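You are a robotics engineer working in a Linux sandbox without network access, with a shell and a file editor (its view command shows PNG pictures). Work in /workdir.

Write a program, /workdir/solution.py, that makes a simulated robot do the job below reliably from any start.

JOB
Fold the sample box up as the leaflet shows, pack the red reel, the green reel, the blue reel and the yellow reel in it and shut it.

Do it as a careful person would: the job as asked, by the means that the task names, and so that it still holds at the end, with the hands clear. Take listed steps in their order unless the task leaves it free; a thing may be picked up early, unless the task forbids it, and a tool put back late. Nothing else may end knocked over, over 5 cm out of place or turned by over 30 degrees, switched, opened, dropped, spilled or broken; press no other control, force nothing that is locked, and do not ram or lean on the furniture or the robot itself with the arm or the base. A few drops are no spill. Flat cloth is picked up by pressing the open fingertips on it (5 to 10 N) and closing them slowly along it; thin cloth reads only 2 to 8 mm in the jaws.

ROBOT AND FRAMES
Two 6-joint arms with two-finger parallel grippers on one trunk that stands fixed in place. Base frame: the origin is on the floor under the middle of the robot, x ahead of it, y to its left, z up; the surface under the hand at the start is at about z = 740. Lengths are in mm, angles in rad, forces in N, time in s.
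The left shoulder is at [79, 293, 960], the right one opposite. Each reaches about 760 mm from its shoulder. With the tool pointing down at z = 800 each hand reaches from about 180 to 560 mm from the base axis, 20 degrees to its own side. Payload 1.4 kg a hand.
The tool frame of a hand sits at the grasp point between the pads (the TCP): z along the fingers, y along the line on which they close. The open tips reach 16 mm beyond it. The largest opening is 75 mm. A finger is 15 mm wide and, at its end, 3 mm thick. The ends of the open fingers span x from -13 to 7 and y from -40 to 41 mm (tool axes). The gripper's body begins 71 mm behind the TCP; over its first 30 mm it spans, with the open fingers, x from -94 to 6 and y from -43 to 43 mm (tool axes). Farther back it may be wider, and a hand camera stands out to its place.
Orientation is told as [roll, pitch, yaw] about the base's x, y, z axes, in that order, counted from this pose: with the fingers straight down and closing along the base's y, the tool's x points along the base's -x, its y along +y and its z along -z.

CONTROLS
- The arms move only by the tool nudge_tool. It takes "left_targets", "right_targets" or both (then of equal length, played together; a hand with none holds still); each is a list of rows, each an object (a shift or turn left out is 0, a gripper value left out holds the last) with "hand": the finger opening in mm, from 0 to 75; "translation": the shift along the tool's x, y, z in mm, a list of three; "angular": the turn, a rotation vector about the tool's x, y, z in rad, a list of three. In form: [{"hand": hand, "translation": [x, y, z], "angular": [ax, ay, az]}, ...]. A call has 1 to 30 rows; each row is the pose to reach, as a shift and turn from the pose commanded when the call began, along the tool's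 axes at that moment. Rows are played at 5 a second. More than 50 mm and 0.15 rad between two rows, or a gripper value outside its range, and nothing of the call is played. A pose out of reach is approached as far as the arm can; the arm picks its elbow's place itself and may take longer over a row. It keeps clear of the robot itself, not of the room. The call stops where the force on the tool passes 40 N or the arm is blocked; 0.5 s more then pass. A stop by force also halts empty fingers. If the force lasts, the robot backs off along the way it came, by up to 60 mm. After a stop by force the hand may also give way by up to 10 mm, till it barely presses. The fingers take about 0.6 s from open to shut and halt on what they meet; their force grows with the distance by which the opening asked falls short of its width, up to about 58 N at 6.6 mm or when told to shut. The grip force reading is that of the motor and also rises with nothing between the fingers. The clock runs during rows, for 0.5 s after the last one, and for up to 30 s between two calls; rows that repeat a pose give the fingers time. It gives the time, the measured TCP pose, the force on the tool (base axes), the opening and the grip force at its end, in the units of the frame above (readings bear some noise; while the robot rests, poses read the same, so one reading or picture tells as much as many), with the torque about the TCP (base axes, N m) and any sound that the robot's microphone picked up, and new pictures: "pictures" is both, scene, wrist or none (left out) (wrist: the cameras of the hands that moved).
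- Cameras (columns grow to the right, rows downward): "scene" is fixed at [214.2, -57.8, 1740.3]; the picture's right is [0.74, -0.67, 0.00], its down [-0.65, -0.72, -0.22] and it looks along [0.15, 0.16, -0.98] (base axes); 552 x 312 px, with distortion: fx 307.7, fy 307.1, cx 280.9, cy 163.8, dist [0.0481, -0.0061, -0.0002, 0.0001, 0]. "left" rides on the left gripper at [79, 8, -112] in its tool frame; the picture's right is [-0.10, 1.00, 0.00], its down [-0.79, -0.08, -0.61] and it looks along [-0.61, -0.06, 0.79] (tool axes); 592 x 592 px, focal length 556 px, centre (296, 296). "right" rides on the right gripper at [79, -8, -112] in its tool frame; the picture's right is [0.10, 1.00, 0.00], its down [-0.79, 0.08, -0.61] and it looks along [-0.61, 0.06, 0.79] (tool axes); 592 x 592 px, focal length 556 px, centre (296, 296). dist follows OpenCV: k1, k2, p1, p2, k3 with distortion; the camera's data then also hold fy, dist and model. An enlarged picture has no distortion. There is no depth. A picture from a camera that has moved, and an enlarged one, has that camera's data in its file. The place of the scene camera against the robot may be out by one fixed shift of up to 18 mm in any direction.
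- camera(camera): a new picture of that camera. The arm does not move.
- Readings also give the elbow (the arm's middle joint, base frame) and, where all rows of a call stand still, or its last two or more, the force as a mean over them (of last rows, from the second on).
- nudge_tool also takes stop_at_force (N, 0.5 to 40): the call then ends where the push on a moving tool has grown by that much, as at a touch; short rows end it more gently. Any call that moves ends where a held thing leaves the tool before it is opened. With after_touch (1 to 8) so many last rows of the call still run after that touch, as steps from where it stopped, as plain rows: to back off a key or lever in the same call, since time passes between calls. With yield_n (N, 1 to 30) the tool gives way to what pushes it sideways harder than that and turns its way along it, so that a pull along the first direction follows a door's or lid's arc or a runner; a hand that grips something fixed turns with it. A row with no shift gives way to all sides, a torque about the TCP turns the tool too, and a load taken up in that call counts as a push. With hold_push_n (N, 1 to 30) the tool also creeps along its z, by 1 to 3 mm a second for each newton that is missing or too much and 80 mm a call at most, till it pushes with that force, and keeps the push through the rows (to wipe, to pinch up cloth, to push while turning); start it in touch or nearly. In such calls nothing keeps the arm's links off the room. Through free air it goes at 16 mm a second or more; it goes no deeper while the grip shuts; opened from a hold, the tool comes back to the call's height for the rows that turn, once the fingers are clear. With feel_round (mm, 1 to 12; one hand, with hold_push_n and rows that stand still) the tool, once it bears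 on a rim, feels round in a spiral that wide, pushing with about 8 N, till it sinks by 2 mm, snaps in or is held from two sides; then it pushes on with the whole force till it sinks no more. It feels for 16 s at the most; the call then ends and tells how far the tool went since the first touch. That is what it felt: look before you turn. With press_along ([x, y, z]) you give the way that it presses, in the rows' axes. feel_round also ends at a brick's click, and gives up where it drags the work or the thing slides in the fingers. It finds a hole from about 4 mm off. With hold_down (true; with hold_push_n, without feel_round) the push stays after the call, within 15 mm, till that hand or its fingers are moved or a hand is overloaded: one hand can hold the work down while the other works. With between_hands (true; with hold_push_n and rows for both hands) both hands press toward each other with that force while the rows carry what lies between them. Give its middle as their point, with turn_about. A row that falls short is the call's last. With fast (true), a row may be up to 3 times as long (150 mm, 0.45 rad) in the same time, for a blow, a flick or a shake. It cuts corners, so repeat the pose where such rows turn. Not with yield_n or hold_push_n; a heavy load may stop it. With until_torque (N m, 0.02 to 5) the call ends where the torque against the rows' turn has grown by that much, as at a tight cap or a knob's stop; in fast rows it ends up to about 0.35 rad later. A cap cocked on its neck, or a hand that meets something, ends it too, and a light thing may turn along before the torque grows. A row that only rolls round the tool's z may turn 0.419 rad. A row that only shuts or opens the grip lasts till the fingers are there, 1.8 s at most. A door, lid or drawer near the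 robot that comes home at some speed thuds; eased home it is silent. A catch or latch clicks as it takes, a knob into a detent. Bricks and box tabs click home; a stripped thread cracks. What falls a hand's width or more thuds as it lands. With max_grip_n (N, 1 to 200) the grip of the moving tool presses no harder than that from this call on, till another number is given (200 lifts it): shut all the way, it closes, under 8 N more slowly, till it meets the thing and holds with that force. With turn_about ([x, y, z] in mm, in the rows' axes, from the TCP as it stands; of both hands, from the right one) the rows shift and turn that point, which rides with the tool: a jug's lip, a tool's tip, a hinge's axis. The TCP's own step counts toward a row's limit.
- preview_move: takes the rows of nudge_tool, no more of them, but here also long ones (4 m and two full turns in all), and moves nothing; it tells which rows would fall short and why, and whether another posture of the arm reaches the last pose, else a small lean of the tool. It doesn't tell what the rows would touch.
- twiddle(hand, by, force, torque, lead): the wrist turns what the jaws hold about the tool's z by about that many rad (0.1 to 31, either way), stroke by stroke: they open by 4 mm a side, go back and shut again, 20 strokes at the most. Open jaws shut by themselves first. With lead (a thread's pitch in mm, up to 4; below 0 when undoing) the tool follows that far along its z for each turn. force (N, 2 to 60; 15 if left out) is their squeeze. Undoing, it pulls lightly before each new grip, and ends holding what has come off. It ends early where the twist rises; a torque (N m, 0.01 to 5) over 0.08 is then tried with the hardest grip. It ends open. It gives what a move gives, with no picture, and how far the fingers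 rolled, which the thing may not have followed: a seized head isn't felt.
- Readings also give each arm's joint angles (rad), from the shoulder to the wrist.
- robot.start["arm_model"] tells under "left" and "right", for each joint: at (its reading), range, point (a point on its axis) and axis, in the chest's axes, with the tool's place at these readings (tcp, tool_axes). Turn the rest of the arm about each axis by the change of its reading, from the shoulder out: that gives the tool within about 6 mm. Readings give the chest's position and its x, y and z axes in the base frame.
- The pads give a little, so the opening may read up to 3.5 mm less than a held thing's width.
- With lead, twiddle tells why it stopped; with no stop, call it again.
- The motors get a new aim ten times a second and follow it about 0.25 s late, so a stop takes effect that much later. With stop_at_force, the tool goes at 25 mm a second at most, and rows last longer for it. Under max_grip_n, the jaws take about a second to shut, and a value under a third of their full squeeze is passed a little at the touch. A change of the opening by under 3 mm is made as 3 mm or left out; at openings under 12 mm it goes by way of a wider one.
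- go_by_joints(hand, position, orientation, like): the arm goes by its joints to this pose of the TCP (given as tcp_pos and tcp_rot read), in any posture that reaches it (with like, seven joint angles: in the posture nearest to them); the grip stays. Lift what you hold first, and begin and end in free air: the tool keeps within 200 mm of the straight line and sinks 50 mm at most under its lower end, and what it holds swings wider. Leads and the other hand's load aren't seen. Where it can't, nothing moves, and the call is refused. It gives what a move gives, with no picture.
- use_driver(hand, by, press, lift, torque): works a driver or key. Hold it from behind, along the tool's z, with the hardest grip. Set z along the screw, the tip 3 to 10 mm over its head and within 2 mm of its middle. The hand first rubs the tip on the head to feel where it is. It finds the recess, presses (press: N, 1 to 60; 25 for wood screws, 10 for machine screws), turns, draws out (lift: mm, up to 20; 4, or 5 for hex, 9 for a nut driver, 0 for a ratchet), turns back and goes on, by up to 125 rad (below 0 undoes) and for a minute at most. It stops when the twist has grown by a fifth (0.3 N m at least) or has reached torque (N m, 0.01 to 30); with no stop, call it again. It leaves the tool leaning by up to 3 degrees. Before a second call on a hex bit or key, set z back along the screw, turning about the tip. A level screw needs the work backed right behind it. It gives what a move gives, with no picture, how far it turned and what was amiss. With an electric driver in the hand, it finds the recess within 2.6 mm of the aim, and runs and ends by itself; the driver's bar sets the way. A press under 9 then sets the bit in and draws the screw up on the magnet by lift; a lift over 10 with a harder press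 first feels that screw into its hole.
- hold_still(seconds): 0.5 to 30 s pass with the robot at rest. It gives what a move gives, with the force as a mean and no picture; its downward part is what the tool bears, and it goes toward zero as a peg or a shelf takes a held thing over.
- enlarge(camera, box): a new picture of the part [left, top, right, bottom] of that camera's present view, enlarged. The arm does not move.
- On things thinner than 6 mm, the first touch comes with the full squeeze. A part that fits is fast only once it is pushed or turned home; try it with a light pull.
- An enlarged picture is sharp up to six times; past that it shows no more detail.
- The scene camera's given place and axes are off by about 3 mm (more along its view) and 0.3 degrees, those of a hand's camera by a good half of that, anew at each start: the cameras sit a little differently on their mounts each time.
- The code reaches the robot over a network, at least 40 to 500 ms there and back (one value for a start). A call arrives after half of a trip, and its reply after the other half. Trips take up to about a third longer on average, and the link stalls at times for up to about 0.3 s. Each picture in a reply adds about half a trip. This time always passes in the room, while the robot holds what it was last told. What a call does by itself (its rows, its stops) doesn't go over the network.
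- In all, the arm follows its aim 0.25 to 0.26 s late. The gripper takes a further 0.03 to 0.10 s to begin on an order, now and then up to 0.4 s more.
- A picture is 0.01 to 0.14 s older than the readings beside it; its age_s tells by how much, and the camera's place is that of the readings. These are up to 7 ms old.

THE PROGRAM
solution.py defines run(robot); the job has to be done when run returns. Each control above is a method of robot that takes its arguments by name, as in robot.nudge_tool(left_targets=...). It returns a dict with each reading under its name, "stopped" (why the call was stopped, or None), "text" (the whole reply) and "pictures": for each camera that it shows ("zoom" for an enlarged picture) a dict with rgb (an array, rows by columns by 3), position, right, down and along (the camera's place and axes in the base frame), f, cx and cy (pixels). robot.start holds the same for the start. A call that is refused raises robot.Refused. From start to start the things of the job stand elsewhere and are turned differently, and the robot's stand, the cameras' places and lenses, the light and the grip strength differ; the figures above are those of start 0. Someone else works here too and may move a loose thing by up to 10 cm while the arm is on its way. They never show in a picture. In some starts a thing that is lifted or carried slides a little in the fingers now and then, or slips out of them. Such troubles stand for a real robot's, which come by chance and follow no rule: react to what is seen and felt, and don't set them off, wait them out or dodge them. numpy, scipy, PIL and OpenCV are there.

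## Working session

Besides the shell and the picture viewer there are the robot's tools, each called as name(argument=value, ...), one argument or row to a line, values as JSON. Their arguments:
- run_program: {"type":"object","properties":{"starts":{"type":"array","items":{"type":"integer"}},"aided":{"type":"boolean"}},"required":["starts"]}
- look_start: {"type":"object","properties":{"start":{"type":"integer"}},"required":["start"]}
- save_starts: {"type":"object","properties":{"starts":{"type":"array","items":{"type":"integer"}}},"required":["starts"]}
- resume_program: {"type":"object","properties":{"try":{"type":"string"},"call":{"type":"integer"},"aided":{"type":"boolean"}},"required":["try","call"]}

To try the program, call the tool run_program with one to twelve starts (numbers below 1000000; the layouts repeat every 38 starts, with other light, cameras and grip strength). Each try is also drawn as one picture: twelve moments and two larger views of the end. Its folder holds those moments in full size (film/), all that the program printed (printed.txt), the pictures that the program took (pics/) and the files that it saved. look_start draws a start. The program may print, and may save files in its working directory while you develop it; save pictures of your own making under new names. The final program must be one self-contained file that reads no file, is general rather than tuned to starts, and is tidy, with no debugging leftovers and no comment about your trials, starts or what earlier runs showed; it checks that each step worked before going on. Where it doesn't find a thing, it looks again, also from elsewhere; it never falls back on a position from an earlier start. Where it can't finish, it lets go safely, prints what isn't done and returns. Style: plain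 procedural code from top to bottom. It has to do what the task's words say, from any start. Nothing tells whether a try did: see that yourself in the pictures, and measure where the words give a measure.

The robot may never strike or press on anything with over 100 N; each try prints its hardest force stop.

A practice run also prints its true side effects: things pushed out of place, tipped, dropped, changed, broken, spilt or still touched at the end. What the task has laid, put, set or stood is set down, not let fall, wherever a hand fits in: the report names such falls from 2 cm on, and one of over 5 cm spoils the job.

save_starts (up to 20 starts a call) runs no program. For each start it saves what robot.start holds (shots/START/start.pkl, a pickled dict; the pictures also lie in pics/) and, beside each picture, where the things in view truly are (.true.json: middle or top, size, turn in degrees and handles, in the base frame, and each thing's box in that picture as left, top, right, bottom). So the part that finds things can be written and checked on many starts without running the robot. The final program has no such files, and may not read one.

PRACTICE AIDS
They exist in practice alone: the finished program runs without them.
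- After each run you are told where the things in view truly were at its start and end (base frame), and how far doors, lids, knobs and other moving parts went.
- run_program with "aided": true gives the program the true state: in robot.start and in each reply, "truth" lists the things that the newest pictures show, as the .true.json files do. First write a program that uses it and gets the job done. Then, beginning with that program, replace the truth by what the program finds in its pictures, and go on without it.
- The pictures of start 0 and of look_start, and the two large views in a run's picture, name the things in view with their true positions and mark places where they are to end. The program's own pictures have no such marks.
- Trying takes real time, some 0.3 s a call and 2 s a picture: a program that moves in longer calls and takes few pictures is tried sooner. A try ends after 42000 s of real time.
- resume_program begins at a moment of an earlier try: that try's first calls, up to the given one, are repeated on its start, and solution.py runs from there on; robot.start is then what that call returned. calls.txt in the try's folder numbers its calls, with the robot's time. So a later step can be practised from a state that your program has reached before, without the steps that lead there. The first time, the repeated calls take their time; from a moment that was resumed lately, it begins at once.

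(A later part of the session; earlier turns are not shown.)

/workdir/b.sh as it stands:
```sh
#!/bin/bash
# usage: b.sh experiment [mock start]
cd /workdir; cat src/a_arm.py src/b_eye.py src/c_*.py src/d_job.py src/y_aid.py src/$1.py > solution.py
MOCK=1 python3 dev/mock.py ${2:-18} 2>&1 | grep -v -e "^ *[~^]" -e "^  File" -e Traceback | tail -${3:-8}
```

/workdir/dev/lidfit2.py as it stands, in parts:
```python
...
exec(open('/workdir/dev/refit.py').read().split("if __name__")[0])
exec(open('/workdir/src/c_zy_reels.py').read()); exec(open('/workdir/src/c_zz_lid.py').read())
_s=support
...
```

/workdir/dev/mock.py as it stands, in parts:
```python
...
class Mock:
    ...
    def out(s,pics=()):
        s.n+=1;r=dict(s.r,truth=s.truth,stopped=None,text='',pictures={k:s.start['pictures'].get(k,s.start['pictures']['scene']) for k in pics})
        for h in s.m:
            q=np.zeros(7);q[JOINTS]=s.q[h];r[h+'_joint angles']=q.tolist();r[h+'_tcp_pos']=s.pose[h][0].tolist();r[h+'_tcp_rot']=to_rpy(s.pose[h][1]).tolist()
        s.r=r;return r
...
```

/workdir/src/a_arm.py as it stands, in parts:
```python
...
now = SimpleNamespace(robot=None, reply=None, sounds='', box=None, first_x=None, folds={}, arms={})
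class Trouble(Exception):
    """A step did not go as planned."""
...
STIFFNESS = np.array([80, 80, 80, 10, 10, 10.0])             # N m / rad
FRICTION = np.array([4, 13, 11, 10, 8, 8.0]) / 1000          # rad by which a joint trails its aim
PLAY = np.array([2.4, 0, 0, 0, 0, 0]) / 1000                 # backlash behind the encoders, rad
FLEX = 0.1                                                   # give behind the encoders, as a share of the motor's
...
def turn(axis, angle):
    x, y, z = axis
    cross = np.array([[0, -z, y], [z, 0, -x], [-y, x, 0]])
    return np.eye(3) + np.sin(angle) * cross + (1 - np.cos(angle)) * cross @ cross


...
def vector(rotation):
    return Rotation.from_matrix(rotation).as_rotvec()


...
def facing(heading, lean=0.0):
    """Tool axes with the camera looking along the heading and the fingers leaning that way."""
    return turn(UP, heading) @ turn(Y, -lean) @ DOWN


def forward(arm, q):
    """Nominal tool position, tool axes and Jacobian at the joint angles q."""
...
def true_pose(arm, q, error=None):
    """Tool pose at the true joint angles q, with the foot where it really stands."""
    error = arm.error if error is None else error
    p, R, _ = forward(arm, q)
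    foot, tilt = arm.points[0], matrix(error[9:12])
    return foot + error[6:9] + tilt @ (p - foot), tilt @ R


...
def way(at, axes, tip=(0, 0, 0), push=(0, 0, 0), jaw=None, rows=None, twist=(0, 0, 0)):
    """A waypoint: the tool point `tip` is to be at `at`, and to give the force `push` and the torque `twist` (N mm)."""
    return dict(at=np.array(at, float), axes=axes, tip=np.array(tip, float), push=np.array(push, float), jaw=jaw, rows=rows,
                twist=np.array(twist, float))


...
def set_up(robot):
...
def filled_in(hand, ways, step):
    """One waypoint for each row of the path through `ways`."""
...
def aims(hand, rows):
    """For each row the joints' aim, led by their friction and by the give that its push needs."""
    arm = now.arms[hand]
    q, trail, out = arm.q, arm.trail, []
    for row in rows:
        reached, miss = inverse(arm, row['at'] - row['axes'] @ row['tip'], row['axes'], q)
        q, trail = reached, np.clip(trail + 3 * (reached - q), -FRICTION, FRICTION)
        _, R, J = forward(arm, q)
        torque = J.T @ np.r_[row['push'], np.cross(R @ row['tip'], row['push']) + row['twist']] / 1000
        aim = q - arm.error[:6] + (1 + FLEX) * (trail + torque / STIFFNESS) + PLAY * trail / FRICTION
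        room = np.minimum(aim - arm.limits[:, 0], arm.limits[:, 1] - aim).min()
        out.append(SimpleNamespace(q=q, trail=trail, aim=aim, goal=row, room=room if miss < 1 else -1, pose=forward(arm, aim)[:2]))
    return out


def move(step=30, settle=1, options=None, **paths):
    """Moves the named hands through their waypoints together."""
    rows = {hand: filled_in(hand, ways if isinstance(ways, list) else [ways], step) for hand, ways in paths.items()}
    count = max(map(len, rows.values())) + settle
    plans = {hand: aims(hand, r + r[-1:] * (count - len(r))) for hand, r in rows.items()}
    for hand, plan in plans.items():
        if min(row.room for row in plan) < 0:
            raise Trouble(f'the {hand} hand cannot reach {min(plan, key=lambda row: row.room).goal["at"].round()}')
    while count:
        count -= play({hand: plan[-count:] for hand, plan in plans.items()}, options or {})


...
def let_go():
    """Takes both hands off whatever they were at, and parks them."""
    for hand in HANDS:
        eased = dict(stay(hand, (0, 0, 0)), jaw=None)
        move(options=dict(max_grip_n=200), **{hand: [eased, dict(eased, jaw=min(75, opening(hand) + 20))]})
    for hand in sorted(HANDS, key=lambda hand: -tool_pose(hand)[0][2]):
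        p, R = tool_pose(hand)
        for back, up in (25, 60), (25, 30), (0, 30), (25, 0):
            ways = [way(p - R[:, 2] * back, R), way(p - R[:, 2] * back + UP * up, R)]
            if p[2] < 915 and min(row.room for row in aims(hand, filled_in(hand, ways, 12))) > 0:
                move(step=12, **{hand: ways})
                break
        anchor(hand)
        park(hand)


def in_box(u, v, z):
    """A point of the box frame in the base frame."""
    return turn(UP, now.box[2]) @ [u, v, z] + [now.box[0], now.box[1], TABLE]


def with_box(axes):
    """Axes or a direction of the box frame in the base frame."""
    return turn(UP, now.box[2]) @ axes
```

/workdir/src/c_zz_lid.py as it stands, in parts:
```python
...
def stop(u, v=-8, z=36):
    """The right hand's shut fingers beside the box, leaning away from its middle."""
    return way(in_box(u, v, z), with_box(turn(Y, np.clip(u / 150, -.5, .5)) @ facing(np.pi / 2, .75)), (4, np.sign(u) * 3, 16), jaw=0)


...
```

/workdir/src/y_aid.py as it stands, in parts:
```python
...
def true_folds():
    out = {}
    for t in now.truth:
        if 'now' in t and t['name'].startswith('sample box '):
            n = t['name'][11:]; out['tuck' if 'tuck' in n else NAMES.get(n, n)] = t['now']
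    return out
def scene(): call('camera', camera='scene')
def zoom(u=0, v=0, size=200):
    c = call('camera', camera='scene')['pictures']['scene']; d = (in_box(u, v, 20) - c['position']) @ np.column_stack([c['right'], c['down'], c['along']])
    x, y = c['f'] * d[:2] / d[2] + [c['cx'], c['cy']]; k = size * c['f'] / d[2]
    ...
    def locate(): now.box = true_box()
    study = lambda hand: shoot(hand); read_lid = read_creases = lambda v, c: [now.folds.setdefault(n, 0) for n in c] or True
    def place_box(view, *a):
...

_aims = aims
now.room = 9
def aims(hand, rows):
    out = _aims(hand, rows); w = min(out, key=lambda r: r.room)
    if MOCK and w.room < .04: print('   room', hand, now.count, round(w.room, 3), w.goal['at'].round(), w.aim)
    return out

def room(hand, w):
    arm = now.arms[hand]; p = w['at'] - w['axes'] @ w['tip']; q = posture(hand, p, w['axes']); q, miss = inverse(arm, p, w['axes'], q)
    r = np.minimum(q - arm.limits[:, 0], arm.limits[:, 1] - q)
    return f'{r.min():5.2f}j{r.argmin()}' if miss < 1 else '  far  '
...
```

```bash
cd /workdir; python3 - <<'E'
p='src/y_aid.py'; s=open(p).read()
s=s.replace("read_lid = read_creases = lambda v, c:","read_lid = lambda v, c: now.folds.update(back=87, lid=92) or True; read_creases = lambda v, c:")
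open(p,'w').write(s)
E
cat > src/e7.py <<'E'
def run(robot):
    set_up(robot)
    print(now.arms['right'].limits)
    for box in (364,0,0),(379,14,.04),(379,-14,-.04),(364,-14,.04):
        now.box=np.array(box,float)
        print(box,[room('right',stop(*a)) for a in ((73,),(81,),(90,-8,45),(90,-60,60),(90,-110,70),(-75,),(-83,-60,45),(-80,-110,70),(0,-130,90))])
E
./b.sh e7 3 12; for s in 3 7 12; do ./b.sh e0 $s 100 | awk '/room/{k=$2" "$5$6$7$8; if(!(k in m)||$4<m[k]){m[k]=$4; l[k]=$0}} !/room/{print} END{for(k in l) print l[k]}' | grep -v "^=="; done
```

```text
[[-2.58  3.02]
 [-1.54  2.06]
 [ 0.03  3.05]
 [-1.54  1.54]
 [ 0.03  3.11]
 [-2.06  2.06]]
(364, 0, 0) [' 0.43j3', ' 0.34j3', ' 0.24j3', ' 0.17j3', ' 0.08j3', ' 0.36j2', ' 0.18j2', ' 0.10j2', ' 0.82j4']
(379, 14, 0.04) [' 0.18j3', '  far  ', '  far  ', '  far  ', '  far  ', ' 0.43j2', ' 0.26j2', ' 0.19j2', ' 0.81j4']
(379, -14, -0.04) [' 0.41j3', ' 0.32j3', ' 0.20j3', ' 0.14j3', ' 0.05j3', ' 0.36j2', ' 0.19j2', ' 0.11j2', ' 0.82j4']
(364, -14, 0.04) [' 0.33j3', ' 0.24j3', ' 0.11j3', ' 0.05j3', '-0.06j3', ' 0.31j2', ' 0.15j2', ' 0.10j2', ' 0.72j5']
mock ok 2 calls
   ARMS 628 10 [[356.0, 36.0, 904.0], [288.0, -16.0, 784.0]] ([(3, -22, -25, 20), (3, -84, 65, -62)], [319.0, 6.0, 901.0])
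   ARMS 629 5 [[351.0, 36.0, 901.0], [288.0, -16.0, 784.0]] ([(3, -22, -25, 20), (3, -84, 65, -62)], [314.0, 6.0, 898.0])
   ARMS 630 3 [[346.0, 36.0, 897.0], [288.0, -16.0, 784.0]] ([(3, -22, -25, 20), (3, -84, 65, -62)], [309.0, 6.0, 895.0])
   ARMS 631 2 [[341.0, 36.0, 894.0], [288.0, -16.0, 784.0]] ([(3, -22, -25, 20), (3, -84, 65, -62)], [305.0, 7.0, 891.0])
The box is folded, packed and shut.
mock ok 684 calls
   room right 666 0.029 [ 411. -207.  942.] [ 0.11  0.63  1.18  1.51  1.09 -0.75]
   room right 641 0.011 [ 461. -110.  810.] [ 0.2   1.21  0.73  1.52  0.73 -1.31]
   ARMS 632 10 [[356.0, 36.0, 904.0], [288.0, -16.0, 784.0]] ([(3, -22, -25, 20), (3, -84, 65, -62)], [319.0, 6.0, 901.0])
   ARMS 633 5 [[351.0, 36.0, 901.0], [288.0, -16.0, 784.0]] ([(3, -22, -25, 20), (3, -84, 65, -62)], [314.0, 6.0, 898.0])
   ARMS 634 3 [[346.0, 36.0, 897.0], [288.0, -16.0, 784.0]] ([(3, -22, -25, 20), (3, -84, 65, -62)], [309.0, 6.0, 895.0])
   ARMS 635 2 [[341.0, 36.0, 894.0], [288.0, -16.0, 784.0]] ([(3, -22, -25, 20), (3, -84, 65, -62)], [305.0, 7.0, 891.0])
The box is folded, packed and shut.
mock ok 688 calls
   room right 670 0.029 [ 411. -207.  942.] [ 0.11  0.63  1.18  1.51  1.09 -0.75]
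   room right 645 0.011 [ 461. -110.  810.] [ 0.2   1.21  0.73  1.53  0.73 -1.31]
   ARMS 632 10 [[356.0, 36.0, 904.0], [288.0, -16.0, 784.0]] ([(3, -22, -25, 20), (3, -84, 65, -62)], [319.0, 6.0, 901.0])
   ARMS 633 5 [[351.0, 36.0, 901.0], [288.0, -16.0, 784.0]] ([(3, -22, -25, 20), (3, -84, 65, -62)], [314.0, 6.0, 898.0])
   ARMS 634 3 [[346.0, 36.0, 897.0], [288.0, -16.0, 784.0]] ([(3, -22, -25, 20), (3, -84, 65, -62)], [309.0, 6.0, 895.0])
   ARMS 635 2 [[341.0, 36.0, 894.0], [288.0, -16.0, 784.0]] ([(3, -22, -25, 20), (3, -84, 65, -62)], [305.0, 7.0, 891.0])
The box is folded, packed and shut.
mock ok 688 calls
   room right 670 0.029 [ 410. -207.  942.] [ 0.11  0.63  1.19  1.51  1.09 -0.75]
   room right 645 0.013 [ 461. -110.  810.] [ 0.2   1.21  0.73  1.52  0.73 -1.31]
```

```bash
cd /workdir; cp src/a_arm.py dev/a_arm_v2.py; python3 - <<'E'
p='src/a_arm.py'; s=open(p).read()
s=s.replace('''def aims(hand, rows):
    """For each row the joints' aim, led by their friction and by the give that its push needs."""
''','''def leaning(arm, w, q, lowest, highest):
    """Joint angles within bounds that bring the tool's point to a waypoint, and whether a slight lean is enough for that."""
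    def miss(q):
        p, R = true_pose(arm, q)
        return np.r_[p + R @ w['tip'] - w['at'], 15 * vector(R @ w['axes'].T)]

    fit = least_squares(miss, np.clip(q, lowest + .001, highest - .001), bounds=(lowest, highest))
    return fit.x, np.linalg.norm(fit.fun) < 3.5


def aims(hand, rows):
    """For each row the joints' aim, led by their friction and by the give that its push needs."""
''')
old=s[s.index("        aim = q - arm.error[:6] + (1 + FLEX)"):s.index("    return out\n\n\ndef move")]
new='''        lead = (1 + FLEX) * (trail + torque / STIFFNESS) + PLAY * trail / FRICTION - arm.error[:6]
        lowest, highest = (arm.limits + [.01, -.01]).T - lead
        possible = miss < 1 and (lowest < q).all() and (q < highest).all()
        if not possible:
            q, possible = leaning(arm, row, q, lowest, highest)
        out.append(SimpleNamespace(q=q, trail=trail, aim=q + lead, goal=row, possible=possible, pose=forward(arm, q + lead)[:2]))
'''
s=s.replace(old,new)
s=s.replace('''        if min(row.room for row in plan) < 0:
            raise Trouble(f'the {hand} hand cannot reach {min(plan, key=lambda row: row.room).goal["at"].round()}')
''','''        for row in plan:
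            if not row.possible:
                raise Trouble(f'the {hand} hand cannot reach {row.goal["at"].round()}')
''')
s=s.replace("min(row.room for row in aims(hand, filled_in(hand, ways, 12))) > 0:","all(row.possible for row in aims(hand, filled_in(hand, ways, 12))):")
open(p,'w').write(s)
p='src/y_aid.py'; s=open(p).read()
a=s.index("_aims = aims"); b=s.index("def room(hand, w)")
s=s[:a]+'''_leaning = leaning
def leaning(arm, w, q, lo, hi):
    r = _leaning(arm, w, q, lo, hi); p, R = true_pose(arm, r[0]); a = np.linalg.norm(vector(R @ w['axes'].T))
    if a > .03 and vars(now).get('leant') != now.count: now.leant = now.count; print('   lean', now.count, round(a, 2), r[1], w['at'].round(), r[0])
    return r

'''+s[b:]
open(p,'w').write(s)
p='src/c_zz_lid.py'; s=open(p).read()
s=s.replace('''    return way(in_box(u, v, z), with_box(turn(Y, np.clip(u / 150, -.5, .5)) @ facing(np.pi / 2, .75)), (4, np.sign(u) * 3, 16), jaw=0)''',
'''    roll = np.clip(u / 150, -.5, .42) * np.interp(v, [-110, -30], [.6, 1])
    return way(in_box(u, v, z), with_box(turn(Y, roll) @ facing(np.pi / 2, .75)), (4, np.sign(u) * 3, 16), jaw=0)''')
open(p,'w').write(s)
E
grep -n "room" src/[a-d]*.py; ./b.sh e7 3 5; ./b.sh e0 3 12; cat dev/mock.py
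```

```text
src/c_zy_reels.py:33:    """The fingers on both sides of a reel, leaning so that they take up least room, and away from the robot when near it."""
src/c_zy_reels.py:92:    """Lowers the held reel where there is room, slides it to its place and lets go."""
(364, 0, 0) [' 0.56j3', ' 0.52j3', ' 0.43j3', ' 0.47j3', ' 0.54j3', ' 0.36j2', ' 0.23j2', ' 0.26j2', ' 0.82j4']
(379, 14, 0.04) [' 0.38j3', ' 0.31j3', ' 0.09j3', ' 0.31j3', ' 0.43j3', ' 0.43j2', ' 0.31j2', ' 0.36j2', ' 0.81j4']
(379, -14, -0.04) [' 0.54j3', ' 0.49j3', ' 0.41j3', ' 0.45j3', ' 0.53j3', ' 0.36j2', ' 0.23j2', ' 0.27j2', ' 0.82j4']
(364, -14, 0.04) [' 0.47j3', ' 0.42j3', ' 0.34j3', ' 0.37j3', ' 0.44j3', ' 0.31j2', ' 0.20j2', ' 0.28j2', ' 0.72j5']
mock ok 2 calls
== 9 crease the back wall #458
== 10 pack the red reel #513
== 11 pack the green reel #530
== 12 pack the blue reel #547
== 13 pack the yellow reel #564
== 14 shut the lid #581
   ARMS 628 10 [[356.0, 36.0, 904.0], [288.0, -16.0, 784.0]] ([(3, -22, -25, 20), (3, -84, 65, -62)], [319.0, 6.0, 901.0])
   ARMS 629 5 [[351.0, 36.0, 901.0], [288.0, -16.0, 784.0]] ([(3, -22, -25, 20), (3, -84, 65, -62)], [314.0, 6.0, 898.0])
   ARMS 630 3 [[346.0, 36.0, 897.0], [288.0, -16.0, 784.0]] ([(3, -22, -25, 20), (3, -84, 65, -62)], [309.0, 6.0, 895.0])
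   ARMS 631 2 [[341.0, 36.0, 894.0], [288.0, -16.0, 784.0]] ([(3, -22, -25, 20), (3, -84, 65, -62)], [305.0, 7.0, 891.0])
The box is folded, packed and shut.
mock ok 684 calls
import sys,pickle,json,runpy,numpy as np,os
sys.path.insert(0,'/workdir/dev')
exec(open('/workdir/dev/kin.py').read())
from links import *
HAND=np.load('/workdir/ck/hand.npy')
def near(B,k):
    (a,ra),(b,rb)=B;d=np.linalg.norm(a[k][:,None]-b[k],axis=2)-ra[:,None]-rb;i,j=np.unravel_index(d.argmin(),d.shape);H=np.r_[HAND,HAND[HAND[:,1]==1]]
    return [(int(H[n,0]),*H[n,2:5].round().astype(int).tolist()) for n in(i,j)],a[k][i].round().tolist()
class Refused(Exception):pass
class Mock:
    Refused=Refused
    def __init__(s,n):
        s.start=pickle.load(open(f'/workdir/shots/{n}/start.pkl','rb'));s.r=dict(s.start);s.m={h:make_model(s.start,h) for h in('left','right')}
        s.truth=json.load(open(f'/workdir/shots/{n}/pics/000_scene.true.json'))['things'];s.start['truth']=s.truth;s.n=0
        s.pose={h:(np.array(s.r[h+'_tcp_pos']),rpy(s.r[h+'_tcp_rot'])) for h in s.m}
        s.q={h:ik(s.m[h],*s.pose[h],np.array(s.r[h+'_joint angles'])[JOINTS])[0] for h in s.m}
    def out(s,pics=()):
        s.n+=1;r=dict(s.r,truth=s.truth,stopped=None,text='',pictures={k:s.start['pictures'].get(k,s.start['pictures']['scene']) for k in pics})
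        for h in s.m:
            q=np.zeros(7);q[JOINTS]=s.q[h];r[h+'_joint angles']=q.tolist();r[h+'_tcp_pos']=s.pose[h][0].tolist();r[h+'_tcp_rot']=to_rpy(s.pose[h][1]).tolist()
        s.r=r;return r
    def nudge_tool(s,**a):
        hs=[h for h in s.m if h+'_targets' in a];T={h:[(s.q[h],*s.pose[h],s.r[h+'_opening'])] if h not in hs else [] for h in s.m}
        for h in hs:
            rows=a[h+'_targets'];assert 1<=len(rows)<=30;p0,R=s.pose[h];last=s.pose[h];bad=set();gap=99;where=[]
            for w in rows:
                p=p0+R@w.get('translation',[0,0,0]);Rn=R@Rot.from_rotvec(w.get('angular',[0,0,0])).as_matrix()
                assert np.linalg.norm(p-last[0])<=50 and np.linalg.norm(rotvec(last[1].T@Rn))<=.15,'long row';last=p,Rn
                s.q[h],e,mg=ik(s.m[h],p,Rn,s.q[h])
                if e>1 or mg.min()<0:bad.add(f'limit j{mg.argmin()}' if mg.min()<0 else 'reach')
                o=w.get('hand',s.r[h+'_opening']);assert 0<=w.get('hand',0)<=75;o=69 if o==0 and s.r[h+'_opening']>=66 and p[2]<765 else max(o,2.5);s.r[h+'_opening']=o
                T[h].append((s.q[h],p,Rn,o));c=o/2+3.5;V=np.array([[7,c,16],[-8,c,16],[7,c+23,-60],[-80,c+23,-60],[-94,max(c+23,43),-75],[7,72,-100],[86,45,-108],[100,20,-125],[7,20,-100]])
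                V=np.r_[V,V*[1,-1,1]]@Rn.T+p;t=np.linspace(0,1,12)[:,None,None];n=len(V)//2
                P=np.concatenate([(V[[i,i+n]]*t+V[[j,j+n]]*(1-t)).reshape(-1,3) for i,j in[(0,2),(1,3),(3,4),(2,5),(6,7),(6,8)]])
                z=P[(P[:,2]>775)&(P[:,2]<856),0]
                if len(z) and z.min()<166:gap,where=min((gap,where),(z.min()-164,p.round().tolist()));bad.add('platform')
            if bad:print('   MOCK',s.n,h,bad,round(gap),where or p.round())
            s.pose[h]=last
        B=[]
        for h,t in T.items():
            t=t*(len(rows)//len(t));fs=[link_frames(s.m[h]['pt'],s.m[h]['ax'],s.m[h]['at'],*r[:3]) for r in t]
            B.append(balls(HAND,(np.array([[f[0] for f in g] for g in fs]),np.array([[f[1] for f in g] for g in fs])),np.array([r[3] for r in t]),h))
        g=gaps(*B)
        if g.min()<float(os.environ.get('GAP',10)):print('   ARMS',s.n,round(g.min()),[T[h][min(g.argmin(),len(T[h])-1)][1].round().tolist() for h in T],near(B,g.argmin()))
        k=a.get('pictures');return s.out({'wrist':hs,'both':hs+['scene'],'scene':['scene']}.get(k,()))
    def go_by_joints(s,hand,position,orientation,like=None):
        s.pose[hand]=np.array(position),rpy(orientation);s.q[hand]=ik(s.m[hand],*s.pose[hand],s.q[hand],200)[0];return s.out()
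    def adopt(s,now):
        s.r=dict(now.reply);s.truth=now.truth
        for h,a in now.arms.items():
            s.pose[h]=a.sent;s.q[h]=a.aim.copy();s.m[h]=dict(at=a.zero,lim=a.limits,pt=a.points,ax=a.axes,p=a.tcp,R=a.tool)
    def camera(s,camera):return s.out([camera])
    def enlarge(s,camera,box):return s.out(['zoom'])
    def hold_still(s,seconds):return s.out()
    def preview_move(s,**a):return s.out()
os.makedirs('/tmp/mock',exist_ok=True);os.chdir('/tmp/mock')
g=runpy.run_path('/workdir/solution.py');G=g['run'].__globals__
for k in():
    if k in G:G[k]=lambda *a,**k:None
m=Mock(int(sys.argv[1]));g['run'](m);print('mock ok',m.n,'calls')
```

run_program(
  starts=[7,12,14,1],
  aided=true,
)

```text
start 7: the program ran to its end; ended at 1836 s after 856 calls; force stops 0; side effects: none; picture: runs/111_start7/film.png
truly, at the start (base frame, mm): sample box middle [306.0, -21.0, 741.0], turned -90.0 degrees; reel middle [336.0, 304.0, 754.0], turned 93.0 degrees; sample box inside top [307.0, -21.0, 743.0], turned -90.0 degrees; reel middle [246.0, 299.0, 754.0], turned 93.0 degrees; reel middle [303.0, -382.0, 754.0], turned -19.0 degrees; reel middle [332.0, -297.0, 754.0], turned -19.0 degrees; sample box left side middle [305.0, 85.0, 741.0], turned to -0.0 degrees (shut 90.0, open 0.0); sample box right back ear middle [401.0, -126.0, 741.0], turned to 0.0 degrees (shut 90.0, open 0.0); sample box right side middle [306.0, -126.0, 741.0], turned to -0.0 degrees (shut 90.0, open 0.0); sample box left back ear middle [400.0, 85.0, 741.0], turned to 0.0 degrees (shut 90.0, open 0.0); sample box left front ear middle [207.0, 84.0, 741.0], turned to -0.0 degrees (shut 90.0, open 0.0); sample box back wall middle [401.0, -20.0, 741.0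], turned to -0.0 degrees (shut 90.0, open 0.0); sample box right lid wing middle [495.0, -115.0, 741.0], turned to 0.0 degrees (shut 90.0, open 0.0); sample box right front ear middle [209.0, -127.0, 741.0], turned to -0.0 degrees (shut 90.0, open 0.0); sample box front wall middle [210.0, -21.0, 741.0], turned to -0.0 degrees (shut 90.0, open 0.0); second sample tray middle [318.0, -340.0, 746.0], turned -19.0 degrees
truly, at the end (base frame, mm): sample box middle [380.0, 3.0, 742.0], turned -91.0 degrees; reel middle [336.0, 304.0, 754.0], turned 93.0 degrees; sample box inside top [381.0, 3.0, 743.0], turned -91.0 degrees; reel middle [246.0, 299.0, 754.0], turned 93.0 degrees; reel middle [303.0, -382.0, 754.0], turned -19.0 degrees; reel middle [332.0, -297.0, 754.0], turned -19.0 degrees; first sample tray middle [291.0, 301.0, 746.0], turned 93.0 degrees; second sample tray middle [318.0, -340.0, 746.0], turned -19.0 degrees; sample box right side middle [379.0, -79.0, 766.0], turned to 89.2 degrees (shut 90.0, open 0.0); sample box left side middle [380.0, 84.0, 766.0], turned to 90.5 degrees (shut 90.0, open 0.0); sample box wall top middle [311.0, 4.0, 790.0], turned to 89.3 degrees (shut 90.0, open 0.0); sample box front wall middle [308.0, 4.0, 766.0], turned to 89.4 degrees (shut 90.0, open 0.0); sample box right back ear middle [446.0, -52.0, 766.0], turned to 92.9 degrees (shut 90.0, open 0.0); sample box left back ear middle [447.0, 57.0, 765.0], turned to 93.0 degrees (shut 90.0, open 0.0); sample box back wall middle [475.0, 2.0, 742.0], turned to -0.1 degrees (shut 90.0, open 0.0); sample box right lid wing middle [568.0, -94.0, 742.0], turned to 0.5 degrees (shut 90.0, open 0.0)
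truly, parts that move: sample box left side turns from 90 (shut) to 0 (open) degrees: -0 at the start, -0 to 132.7 on the way, 90.5 at the end; sample box right back ear turns from 90 (shut) to 0 (open) degrees: 0 at the start, 0 to 172 on the way, 92.9 at the end; sample box right side turns from 90 (shut) to 0 (open) degrees: -0 at the start, -0 to 132.7 on the way, 89.2 at the end; sample box left back ear turns from 90 (shut) to 0 (open) degrees: 0 at the start, 0 to 172 on the way, 93 at the end; sample box left front ear turns from 90 (shut) to 0 (open) degrees: -0 at the start, -0 to 172 on the way, 89.6 at the end; sample box back wall turns from 90 (shut) to 0 (open) degrees: -0 at the start, -1.2 to 5.7 on the way, -0.1 at the end; sample box right lid wing turns from 90 (shut) to 0 (open) degrees: 0 at the start, 0 to 0.5 on the way, 0.5 at the end; sample box right front ear turns from 90 (shut) to 0 (open) degrees: -0 at the start, -0 to 122.3 on the way, 89.6 at the end
71 
   TEXT 319 ['heard: click, click']
    lock_front #322 | 385,1,742 y1 t0 inner=96 lfe=90 ls=89 rfe=90 rs=89 top=83 heard: click, click
  no fit 330
  see #332 l 382,7,-2 err -3.1,6.5,-2.7 ls=101(89) front=66(89) 2 
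  WRONG left side
  WRONG front
    roll_front #371 r e[-5,-10,-14] F[-2,1,4] o14.8 g0 | 382,9,742 y-1 t0 ls=91 
    lock_front #389 | 378,2,742 y0 t0  
Trying to roll the front wall over: the tabs have not clicked.
  see #404 l 381,6,-2 err 2.9,4.5,-2.0 ls=97(91) front=64(89) 2 
  WRONG left side
  WRONG front
  see #418 l 384,10,-2 err 1.9,5.0,-2.9 ls=98(91) front=65(89) 2 
  WRONG left side
  WRONG front
    roll_front #457 r e[-6,-12,-14] F[-3,-1,3] o14.8 g0 | 379,13,742 y-1 t0  
    lock_front #475 | 381,7,742 y1 t0 inner=94 top=86 
  see #483 l 383,12,-2 err 1.7,4.9,-2.9 ls=97(91) front=66(89) 2 
  WRONG left side
  WRONG front
    roll_front #522 r e[-6,-11,-13] F[0,0,4] o14.8 g0 | 379,16,742 y-1 t0  
    lock_front #540 | 380,7,742 y0 t0  
  see #548 l 383,12,-3 err 3.4,5.1,-2.6 ls=98(91) front=65(89) 2 
  WRONG left side
  WRONG front
    roll_front #587 r e[-6,-12,-14] F[-1,-1,2] o14.8 g0 | 378,16,742 y-2 t0  
    lock_front #605 | 376,9,742 y1 t0 inner=92 top=88 
Trying to roll the front wall over: the tabs have not clicked.
  see #620 l 378,14,-2 err 2.0,4.6,-3.1 ls=98(91) front=66(89) 2 
  WRONG left side
  WRONG front
  see #634 l 383,9,-2 err 1.5,5.4,-2.3 ls=101(91) front=65(89) 2 
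  WRONG left side
  WRONG front
    roll_front #673 r e[-6,-12,-15] F[-3,-1,2] o14.8 g0 | 379,13,742 y-2 t0  
    lock_front #691 | 379,4,742 y-1 t0  
  see #699 l 381,9,-3 err 2.3,5.0,-2.2 ls=98(91) front=65(89) 2 
  WRONG left side
  WRONG front
  see #713 l 383,10,-2 err 2.1,6.3,-3.3 ls=101(91) front=66(89) 2 
  WRONG left side
  WRONG front
    roll_front #752 r e[-7,-9,-12] F[-1,1,5] o14.8 g0 | 378,14,742 y-2 t0  
    lock_front #770 | 380,5,742 y-1 t0  
  see #778 l 383,10,-3 err 2.7,5.3,-2.0 ls=97(91) front=64(89) 2 
  WRONG left side
  WRONG front
  see #792 l 385,10,-2 err 2.1,4.6,-3.1 ls=98(91) front=65(89) 2 
  WRONG left side
  WRONG front
    roll_front #831 r e[-5,-9,-14] F[1,1,3] o14.8 g0 | 380,14,742 y-2 t0  
    lock_front #849 | 380,3,742 y-1 t0 top=89 
Trying to roll the front wall over: the tabs have not clicked.
Not done: roll the front wall over, fold the tuck up, fold the left wing up, fold the right wing up, crease the back wall, pack the red reel, pack the green reel, pack the blue reel, pack the yellow reel, shut the lid.

start 12: the program ran to its end; ended at 822 s after 301 calls; force stops 0; side effects: none; picture: runs/111_start12/film.png
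truly, at the start (base frame, mm): sample box middle [312.0, 80.0, 741.0], turned -109.0 degrees; reel middle [314.0, 345.0, 754.0], turned -14.0 degrees; sample box inside top [313.0, 79.0, 743.0], turned -109.0 degrees; reel middle [336.0, 432.0, 754.0], turned -14.0 degrees; reel middle [364.0, -180.0, 754.0], turned -120.0 degrees; reel middle [442.0, -225.0, 754.0], turned -120.0 degrees; sample box right back ear middle [368.0, -51.0, 741.0], turned to 0.0 degrees (shut 90.0, open 0.0); sample box right side middle [278.0, -21.0, 741.0], turned to -0.0 degrees (shut 90.0, open 0.0); sample box left front ear middle [253.0, 211.0, 741.0], turned to -0.0 degrees (shut 90.0, open 0.0); sample box left side middle [345.0, 180.0, 741.0], turned to -0.0 degrees (shut 90.0, open 0.0); sample box right lid wing middle [461.0, -71.0, 741.0], turned to 0.0 degrees (shut 90.0, open 0.0); sample box back wall middle [402.0, 49.0, 741.0], turned to -0.0 degrees (shut 90.0, open 0.0); second sample tray middle [403.0, -203.0, 746.0], turned -120.0 degrees; sample box right front ear middle [186.0, 11.0, 741.0], turned to -0.0 degrees (shut 90.0, open 0.0); first sample tray middle [325.0, 389.0, 746.0], turned -14.0 degrees; sample box left back ear middle [435.0, 149.0, 741.0], turned to 0.0 degrees (shut 90.0, open 0.0)
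truly, at the end (base frame, mm): sample box middle [352.0, 17.0, 742.0], turned -97.0 degrees; reel middle [314.0, 345.0, 754.0], turned -14.0 degrees; sample box inside top [354.0, 17.0, 743.0], turned -97.0 degrees; reel middle [336.0, 432.0, 754.0], turned -14.0 degrees; reel middle [389.0, -214.0, 754.0], turned -134.0 degrees; reel middle [454.0, -275.0, 754.0], turned -134.0 degrees; first sample tray middle [325.0, 389.0, 746.0], turned -14.0 degrees; sample box left front ear middle [268.0, 133.0, 742.0], turned to 0.0 degrees (shut 90.0, open 0.0); second sample tray middle [422.0, -245.0, 746.0], turned -134.0 degrees; sample box left side middle [365.0, 122.0, 742.0], turned to 0.0 degrees (shut 90.0, open 0.0); sample box right front ear middle [242.0, -76.0, 742.0], turned to 0.0 degrees (shut 90.0, open 0.0); sample box right side middle [339.0, -88.0, 742.0], turned to -0.0 degrees (shut 90.0, open 0.0); sample box wall top middle [230.0, 32.0, 742.0], turned to 0.0 degrees (shut 90.0, open 0.0); sample box inner wall middle [203.0, 35.0, 742.0], turned to -0.0 degrees (shut 90.0, open 0.0); sample box front wall middle [257.0, 28.0, 742.0], turned to -0.0 degrees (shut 90.0, open 0.0); sample box left back ear middle [459.0, 110.0, 742.0], turned to 0.0 degrees (shut 90.0, open 0.0)
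truly, parts that move: sample box right back ear turns from 90 (shut) to 0 (open) degrees: 0 at the start, -0.1 to 0 on the way, -0 at the end; sample box right side turns from 90 (shut) to 0 (open) degrees: -0 at the start, -0 to -0 on the way, -0 at the end; sample box left front ear turns from 90 (shut) to 0 (open) degrees: -0 at the start, -0 to -0 on the way, 0 at the end; sample box left side turns from 90 (shut) to 0 (open) degrees: -0 at the start, -0 to -0 on the way, 0 at the end; sample box right lid wing turns from 90 (shut) to 0 (open) degrees: 0 at the start, 0 to 0 on the way, 0 at the end; sample box back wall turns from 90 (shut) to 0 (open) degrees: -0 at the start, -0 to -0 on the way, 0 at the end; sample box right front ear turns from 90 (shut) to 0 (open) degrees: -0 at the start, -0 to -0 on the way, 0 at the end; sample box left back ear turns from 90 (shut) to 0 (open) degrees: 0 at the start, 0 to 0 on the way, 0 at the end
== 0 lay the blank ready #2
  locate 318,70,-18 err 5.5,-10.0,1.0
  cal 6 0.63 322,82,-19 err 9.6,2.2,0.3
  see #23 r 321,83,-19 err 9.5,2.8,0.3  2 
  no fit 33
  no fit 35
  no fit 37
  locate 340,28,-9 err 7.0,-9.5,0.0
  see #43 r 344,40,-10 err 10.7,2.7,-0.7  2 
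  see #54 r 367,26,-10 err 10.3,2.3,-0.1  2 
  see #66 r 367,26,-10 err 10.7,2.8,0.3  2 
  see #78 r 367,25,-10 err 10.7,1.8,-0.6  2 
  see #90 r 366,24,-9 err 10.1,1.8,-0.2  2 
Trying to lay the blank ready: the box does not stay in its place.
  locate 362,12,-9 err 6.5,-8.5,0.0
  cal 7 0.65 366,22,-9 err 10.0,0.9,-0.2
  see #128 r 367,23,-9 err 10.6,1.5,-0.3  2 
  see #140 r 366,22,-9 err 11.1,0.7,-0.1  2 
  see #152 r 366,21,-9 err 10.7,1.1,-0.7  2 
  see #164 r 365,20,-8 err 11.0,1.4,-0.5  2 
  see #176 r 365,20,-8 err 10.6,0.8,-0.2  2 
  see #188 r 365,20,-8 err 10.7,0.6,-0.1  2 
Trying to lay the blank ready: the box does not stay in its place.
  locate 360,10,-8 err 7.0,-8.0,0.5
  cal 7 0.59 364,20,-8 err 11.1,1.8,0.1
  see #226 r 364,21,-8 err 11.1,2.8,0.0  2 
  see #238 r 364,20,-8 err 10.8,2.0,0.3  2 
  see #250 r 363,19,-7 err 11.3,2.3,-0.5  2 
  see #262 r 363,19,-7 err 11.2,2.3,-0.4  2 
  see #274 r 363,19,-7 err 11.3,2.0,-0.3  2 
  see #286 r 363,19,-7 err 10.9,1.8,-0.3  2 
Trying to lay the blank ready: the box does not stay in its place.
Not done: lay the blank ready, fold the left side up, fold the right side up, fold the left ears in, fold the right ears in, roll the front wall over, fold the tuck up, fold the left wing up, fold the right wing up, crease the back wall, pack the red reel, pack the green reel, pack the blue reel, pack the yellow reel, shut the lid.

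start 14: the program ran to its end; ended at 1936 s after 895 calls; force stops 0; side effects: none; picture: runs/111_start14/film.png
truly, at the start (base frame, mm): sample box middle [467.0, 71.0, 741.0], turned -69.0 degrees; reel middle [527.0, 411.0, 754.0], turned 155.0 degrees; sample box inside top [469.0, 72.0, 743.0], turned -69.0 degrees; reel middle [489.0, 329.0, 754.0], turned 155.0 degrees; reel middle [441.0, -301.0, 754.0], turned 21.0 degrees; reel middle [409.0, -217.0, 754.0], turned 21.0 degrees; sample box left front ear middle [338.0, 134.0, 741.0], turned to -0.0 degrees (shut 90.0, open 0.0); sample box left side middle [428.0, 170.0, 741.0], turned to -0.0 degrees (shut 90.0, open 0.0); sample box right front ear middle [415.0, -63.0, 741.0], turned to -0.0 degrees (shut 90.0, open 0.0); sample box inner wall middle [327.0, 16.0, 741.0], turned to 0.0 degrees (shut 90.0, open 0.0); sample box front wall middle [378.0, 36.0, 741.0], turned to -0.0 degrees (shut 90.0, open 0.0); sample box wall top middle [352.0, 26.0, 741.0], turned to -0.0 degrees (shut 90.0, open 0.0); sample box left back ear middle [517.0, 204.0, 741.0], turned to 0.0 degrees (shut 90.0, open 0.0); second sample tray middle [425.0, -259.0, 746.0], turned 21.0 degrees; sample box right side middle [506.0, -27.0, 741.0], turned to -0.0 degrees (shut 90.0, open 0.0); sample box back wall middle [556.0, 106.0, 741.0], turned to -0.0 degrees (shut 90.0, open 0.0)
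truly, at the end (base frame, mm): sample box middle [387.0, 2.0, 742.0], turned -91.0 degrees; reel middle [527.0, 411.0, 754.0], turned 155.0 degrees; sample box inside top [389.0, 2.0, 743.0], turned -91.0 degrees; reel middle [489.0, 329.0, 754.0], turned 155.0 degrees; reel middle [441.0, -301.0, 754.0], turned 21.0 degrees; reel middle [409.0, -217.0, 754.0], turned 21.0 degrees; second sample tray middle [425.0, -259.0, 746.0], turned 21.0 degrees; sample box left side middle [388.0, 83.0, 766.0], turned to 91.2 degrees (shut 90.0, open 0.0); sample box right side middle [386.0, -80.0, 766.0], turned to 89.3 degrees (shut 90.0, open 0.0); first sample tray middle [508.0, 370.0, 746.0], turned 155.0 degrees; sample box wall top middle [318.0, 2.0, 790.0], turned to 89.4 degrees (shut 90.0, open 0.0); sample box front wall middle [315.0, 3.0, 766.0], turned to 89.4 degrees (shut 90.0, open 0.0); sample box inner wall middle [322.0, 2.0, 766.0], turned to 89.8 degrees (shut 90.0, open 0.0); sample box left back ear middle [454.0, 55.0, 765.0], turned to 93.2 degrees (shut 90.0, open 0.0); sample box right back ear middle [453.0, -54.0, 766.0], turned to 93.3 degrees (shut 90.0, open 0.0); sample box back wall middle [483.0, 1.0, 742.0], turned to -0.0 degrees (shut 90.0, open 0.0)
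truly, parts that move: sample box left front ear turns from 90 (shut) to 0 (open) degrees: -0 at the start, -0.9 to 172 on the way, 89.6 at the end; sample box left side turns from 90 (shut) to 0 (open) degrees: -0 at the start, -0 to 130.8 on the way, 91.2 at the end; sample box right front ear turns from 90 (shut) to 0 (open) degrees: -0 at the start, -0 to 119.9 on the way, 89.6 at the end; sample box inner wall turns from 90 (shut) to 0 (open) degrees: 0 at the start, 0 to 107.9 on the way, 89.8 at the end; sample box front wall turns from 90 (shut) to 0 (open) degrees: -0 at the start, -0 to 90.7 on the way, 89.4 at the end; sample box wall top turns from 90 (shut) to 0 (open) degrees: -0 at the start, -0 to 98 on the way, 89.4 at the end; sample box left back ear turns from 90 (shut) to 0 (open) degrees: 0 at the start, -0.4 to 172 on the way, 93.2 at the end; sample box right side turns from 90 (shut) to 0 (open) degrees: -0 at the start, -0 to 134.1 on the way, 89.3 at the end
.2,-2.4 ls=94(89) front=46(90) 2 
  WRONG left side
  WRONG front
  see #357 l 389,10,-3 err -2.6,11.7,-2.5 ls=96(89) front=41(90) 2 
  WRONG left side
  WRONG front
    roll_front #396 r e[-5,-11,-11] F[2,1,3] o15.0 g0 | 389,7,742 y-3 t0 ls=92 
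    lock_front #414 | 385,1,742 y-1 t0 inner=95 top=84 
Trying to roll the front wall over: the tabs have not clicked.
  see #429 l 382,12,-4 err -2.7,11.5,-2.6 ls=97(92) front=65(89) 2 
  WRONG left side
  WRONG front
  see #443 l 386,9,-2 err -2.4,10.8,-2.1 ls=98(92) front=45(89) 2 
  WRONG left side
  WRONG front
    roll_front #482 r e[-5,-9,-14] F[3,1,4] o14.7 g0 | 386,8,742 y-2 t0  
    lock_front #500 | 387,-2,742 y-1 t0  
  see #508 l 384,10,-3 err -2.6,11.9,-2.0 ls=101(91) front=45(89) 2 
  WRONG left side
  WRONG front
  see #522 l 385,11,-2 err -2.5,9.8,-2.2 ls=96(91) front=44(89) 2 
  WRONG left side
  WRONG front
    roll_front #561 r e[-8,-13,-13] F[-3,0,4] o15.2 g0 | 385,7,742 y-2 t0  
    lock_front #579 | 385,-1,742 y0 t0 inner=93 top=86 
  see #587 l 382,10,-2 err -3.0,11.3,-2.2 ls=97(91) front=46(89) 2 
  WRONG left side
  WRONG front
    roll_front #626 r e[-5,-11,-14] F[-4,0,3] o14.8 g0 | 383,9,742 y-2 t0  
    lock_front #644 | 382,-1,742 y-1 t0  
Trying to roll the front wall over: the tabs have not clicked.
  see #659 l 379,11,-3 err -2.6,11.6,-2.0 ls=97(91) front=47(89) 2 
  WRONG left side
  WRONG front
  see #673 l 386,13,-2 err -1.8,11.0,-2.3 ls=95(91) front=43(89) 2 
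  WRONG front
    roll_front #712 r e[-6,-9,-13] F[0,1,4] o15.3 g0 | 386,9,742 y-3 t0  
    lock_front #730 | 386,1,742 y-1 t0 inner=91 top=88 
  see #738 l 383,12,-3 err -2.7,11.3,-2.0 ls=98(91) front=66(89) 2 
  WRONG left side
  WRONG front
  see #752 l 388,9,-2 err 0.1,9.7,-1.6 ls=95(91) front=43(89) 2 
  WRONG front
    roll_front #791 r e[-5,-11,-15] F[0,1,2] o15.0 g0 | 386,4,742 y-2 t0  
    lock_front #809 | 386,-3,742 y-1 t0  
  see #817 l 384,8,-4 err -2.2,11.4,-2.5 ls=98(91) front=65(89) 2 
  WRONG left side
  WRONG front
  see #831 l 385,11,-2 err -2.8,12.5,-2.1 ls=101(91) front=44(89) 2 
  WRONG left side
  WRONG front
    roll_front #870 r e[-3,-8,-11] F[-1,0,3] o15.3 g0 | 385,12,742 y-2 t0  
    lock_front #888 | 387,2,742 y-1 t0  
Trying to roll the front wall over: the tabs have not clicked.
Not done: roll the front wall over, fold the tuck up, fold the left wing up, fold the right wing up, crease the back wall, pack the red reel, pack the green reel, pack the blue reel, pack the yellow reel, shut the lid.

start 1: the program ran to its end; ended at 1365 s after 514 calls; force stops 0; side effects: none; picture: runs/111_start1/film.png
truly, at the start (base frame, mm): sample box middle [423.0, -22.0, 741.0], turned -118.0 degrees; reel middle [389.0, 422.0, 754.0], turned -166.0 degrees; sample box inside top [425.0, -23.0, 743.0], turned -118.0 degrees; reel middle [411.0, 335.0, 754.0], turned -166.0 degrees; reel middle [455.0, -314.0, 754.0], turned 67.0 degrees; reel middle [372.0, -279.0, 754.0], turned 67.0 degrees; sample box right side middle [374.0, -116.0, 741.0], turned to -0.0 degrees (shut 90.0, open 0.0); sample box left front ear middle [386.0, 116.0, 741.0], turned to -0.0 degrees (shut 90.0, open 0.0); sample box right back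 ear middle [459.0, -160.0, 741.0], turned to 0.0 degrees (shut 90.0, open 0.0); sample box right front ear middle [288.0, -71.0, 741.0], turned to -0.0 degrees (shut 90.0, open 0.0); second sample tray middle [414.0, -297.0, 746.0], turned 67.0 degrees; sample box inner wall middle [290.0, 47.0, 741.0], turned to 0.0 degrees (shut 90.0, open 0.0); sample box wall top middle [314.0, 35.0, 741.0], turned to -0.0 degrees (shut 90.0, open 0.0); sample box front wall middle [338.0, 22.0, 741.0], turned to -0.0 degrees (shut 90.0, open 0.0); sample box left side middle [472.0, 71.0, 741.0], turned to -0.0 degrees (shut 90.0, open 0.0); sample box back wall middle [508.0, -67.0, 741.0], turned to -0.0 degrees (shut 90.0, open 0.0)
truly, at the end (base frame, mm): sample box middle [412.0, -7.0, 742.0], turned -91.0 degrees; reel middle [389.0, 422.0, 754.0], turned -166.0 degrees; sample box inside top [414.0, -7.0, 743.0], turned -91.0 degrees; reel middle [411.0, 335.0, 754.0], turned -166.0 degrees; reel middle [455.0, -314.0, 754.0], turned 67.0 degrees; reel middle [372.0, -279.0, 754.0], turned 67.0 degrees; second sample tray middle [414.0, -297.0, 746.0], turned 67.0 degrees; first sample tray middle [400.0, 378.0, 746.0], turned -166.0 degrees; sample box right front ear middle [336.0, -67.0, 772.0], turned to 75.6 degrees (shut 90.0, open 0.0); sample box left front ear middle [343.0, 53.0, 772.0], turned to 87.8 degrees (shut 90.0, open 0.0); sample box right side middle [411.0, -95.0, 765.0], turned to 74.2 degrees (shut 90.0, open 0.0); sample box left side middle [413.0, 81.0, 765.0], turned to 75.5 degrees (shut 90.0, open 0.0); sample box inner wall middle [330.0, -6.0, 803.0], turned to 26.5 degrees (shut 90.0, open 0.0); sample box wall top middle [312.0,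 -6.0, 783.0], turned to 56.4 degrees (shut 90.0, open 0.0); sample box front wall middle [325.0, -6.0, 761.0], turned to 52.1 degrees (shut 90.0, open 0.0); sample box right back ear middle [478.0, -70.0, 772.0], turned to 93.7 degrees (shut 90.0, open 0.0)
truly, parts that move: sample box right side turns from 90 (shut) to 0 (open) degrees: -0 at the start, -0 to 131.4 on the way, 74.2 at the end; sample box left front ear turns from 90 (shut) to 0 (open) degrees: -0 at the start, -0.3 to 172 on the way, 87.8 at the end; sample box right back ear turns from 90 (shut) to 0 (open) degrees: 0 at the start, 0 to 172 on the way, 93.7 at the end; sample box right front ear turns from 90 (shut) to 0 (open) degrees: -0 at the start, -0 to 123.5 on the way, 75.6 at the end; sample box inner wall turns from 90 (shut) to 0 (open) degrees: 0 at the start, 0 to 53 on the way, 26.5 at the end; sample box wall top turns from 90 (shut) to 0 (open) degrees: -0 at the start, -0 to 96.9 on the way, 56.4 at the end; sample box front wall turns from 90 (shut) to 0 (open) degrees: -0 at the start, -0 to 90.8 on the way, 52.1 at the end; sample box left side turns from 90 (shut) to 0 (open) degrees: -0 at the start, -0 to 133.1 on the way, 75.5 at the end
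k_crease #159 | 345,2,742 y0 t0 rs=19 
  see #163 r 353,3,0 err 7.8,1.1,0.2 rs=19(19) 2 
    sweep #190 | 345,2,741 y0 t0 rs=74 
  no fit 196
  see #198 r 353,3,0 err 8.2,0.9,0.1 rs=75(74) 2 
== 3 fold the left ears in #199
  see #203 l 353,5,0 err 8.1,3.0,0.2 ls=77(75) lfe=0(0) lbe=0(0) 2 
    break_ear #212 | 345,2,741 y0 t0 lfe=32 
    break_ear #222 | 345,2,741 y0 t0 lbe=28 lfe=95 
  see #232 l 354,6,0 err 7.6,3.8,0.5 ls=76(75) lfe=96(95) lbe=96(95) 2 
== 4 fold the right ears in #233
  no fit 237
  see #239 r 354,4,0 err 7.6,1.7,0.3 rs=74(74) rfe=1(0) rbe=3(0) 2 
    break_ear #248 | 346,2,741 y0 t0 lbe=95 rfe=32 
    break_ear #257 | 346,2,741 y0 t0 rbe=28 rfe=62 
  see #267 r 354,2,0 err 8.2,0.4,0.3 rs=74(73) rfe=64(62) rbe=94(94) 2 
== 5 roll the front wall over #268
  see #272 l 353,4,0 err 6.9,2.1,0.3 ls=75(75) front=0(0) 2 
    break_front #280 | 383,-2,742 y-1 t0 front=31 rbe=94 rs=64 
  see #284 l 390,-1,-0 err 7.5,1.0,0.7 ls=74(76) front=33(31) 2 
    roll_front #323 r e[-2,-1,-3] F[-4,1,5] o15.4 g0 | 383,-2,741 y0 t0 front=89 inner=28 ls=91 rfe=122 rs=91 top=73 
    lock_front #341 | 375,0,742 y-3 t0 front=52 inner=13 lfe=88 ls=76 rfe=76 rs=74 top=56 
  no fit 347
  no fit 349
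  no fit 351
Trying to roll the front wall over: the box is not as it should be.
  no fit 361
  no fit 363
  no fit 365
  locate 382,10,-5 err 7.5,10.0,-1.5
  see #371 l 385,8,-4 err 9.6,7.9,-1.1  2 
  no fit 379
  no fit 381
  no fit 383
  locate 385,5,-2 err 8.0,8.0,-0.5
  no fit 387
  no fit 389
Trying to roll the front wall over: the box is not as it should be.
  no fit 399
  no fit 401
  no fit 403
  locate 382,5,-2 err 5.5,8.0,-0.5
  see #411 l 385,0,-0 err 8.4,3.3,0.8  2 
  no fit 413
  no fit 417
  no fit 419
  see #421 l 360,1,1 err -17.0,4.2,1.5 ls=77(76) front=68(52) 2 
  WRONG front
  no fit 431
  no fit 433
  no fit 435
  no fit 437
  see #439 l 393,-0,0 err -14.6,2.6,0.2 ls=76(76) front=65(51) 2 
  WRONG front
    roll_front #478 r e[1,-2,-1] F[-3,0,4] o15.4 g0 | 409,-1,741 y-1 t0 front=76 inner=22 lfe=90 ls=90 rfe=90 rs=90 top=88 
    lock_front #496 | 412,-7,742 y-1 t0 front=52 inner=26 lfe=88 ls=76 rfe=76 rs=74 top=56 
  no fit 498
  no fit 502
  no fit 504
  no fit 506
Trying to roll the front wall over: the box is not as it should be.
Not done: roll the front wall over, fold the tuck up, fold the left wing up, fold the right wing up, crease the back wall, pack the red reel, pack the green reel, pack the blue reel, pack the yellow reel, shut the lid.
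```

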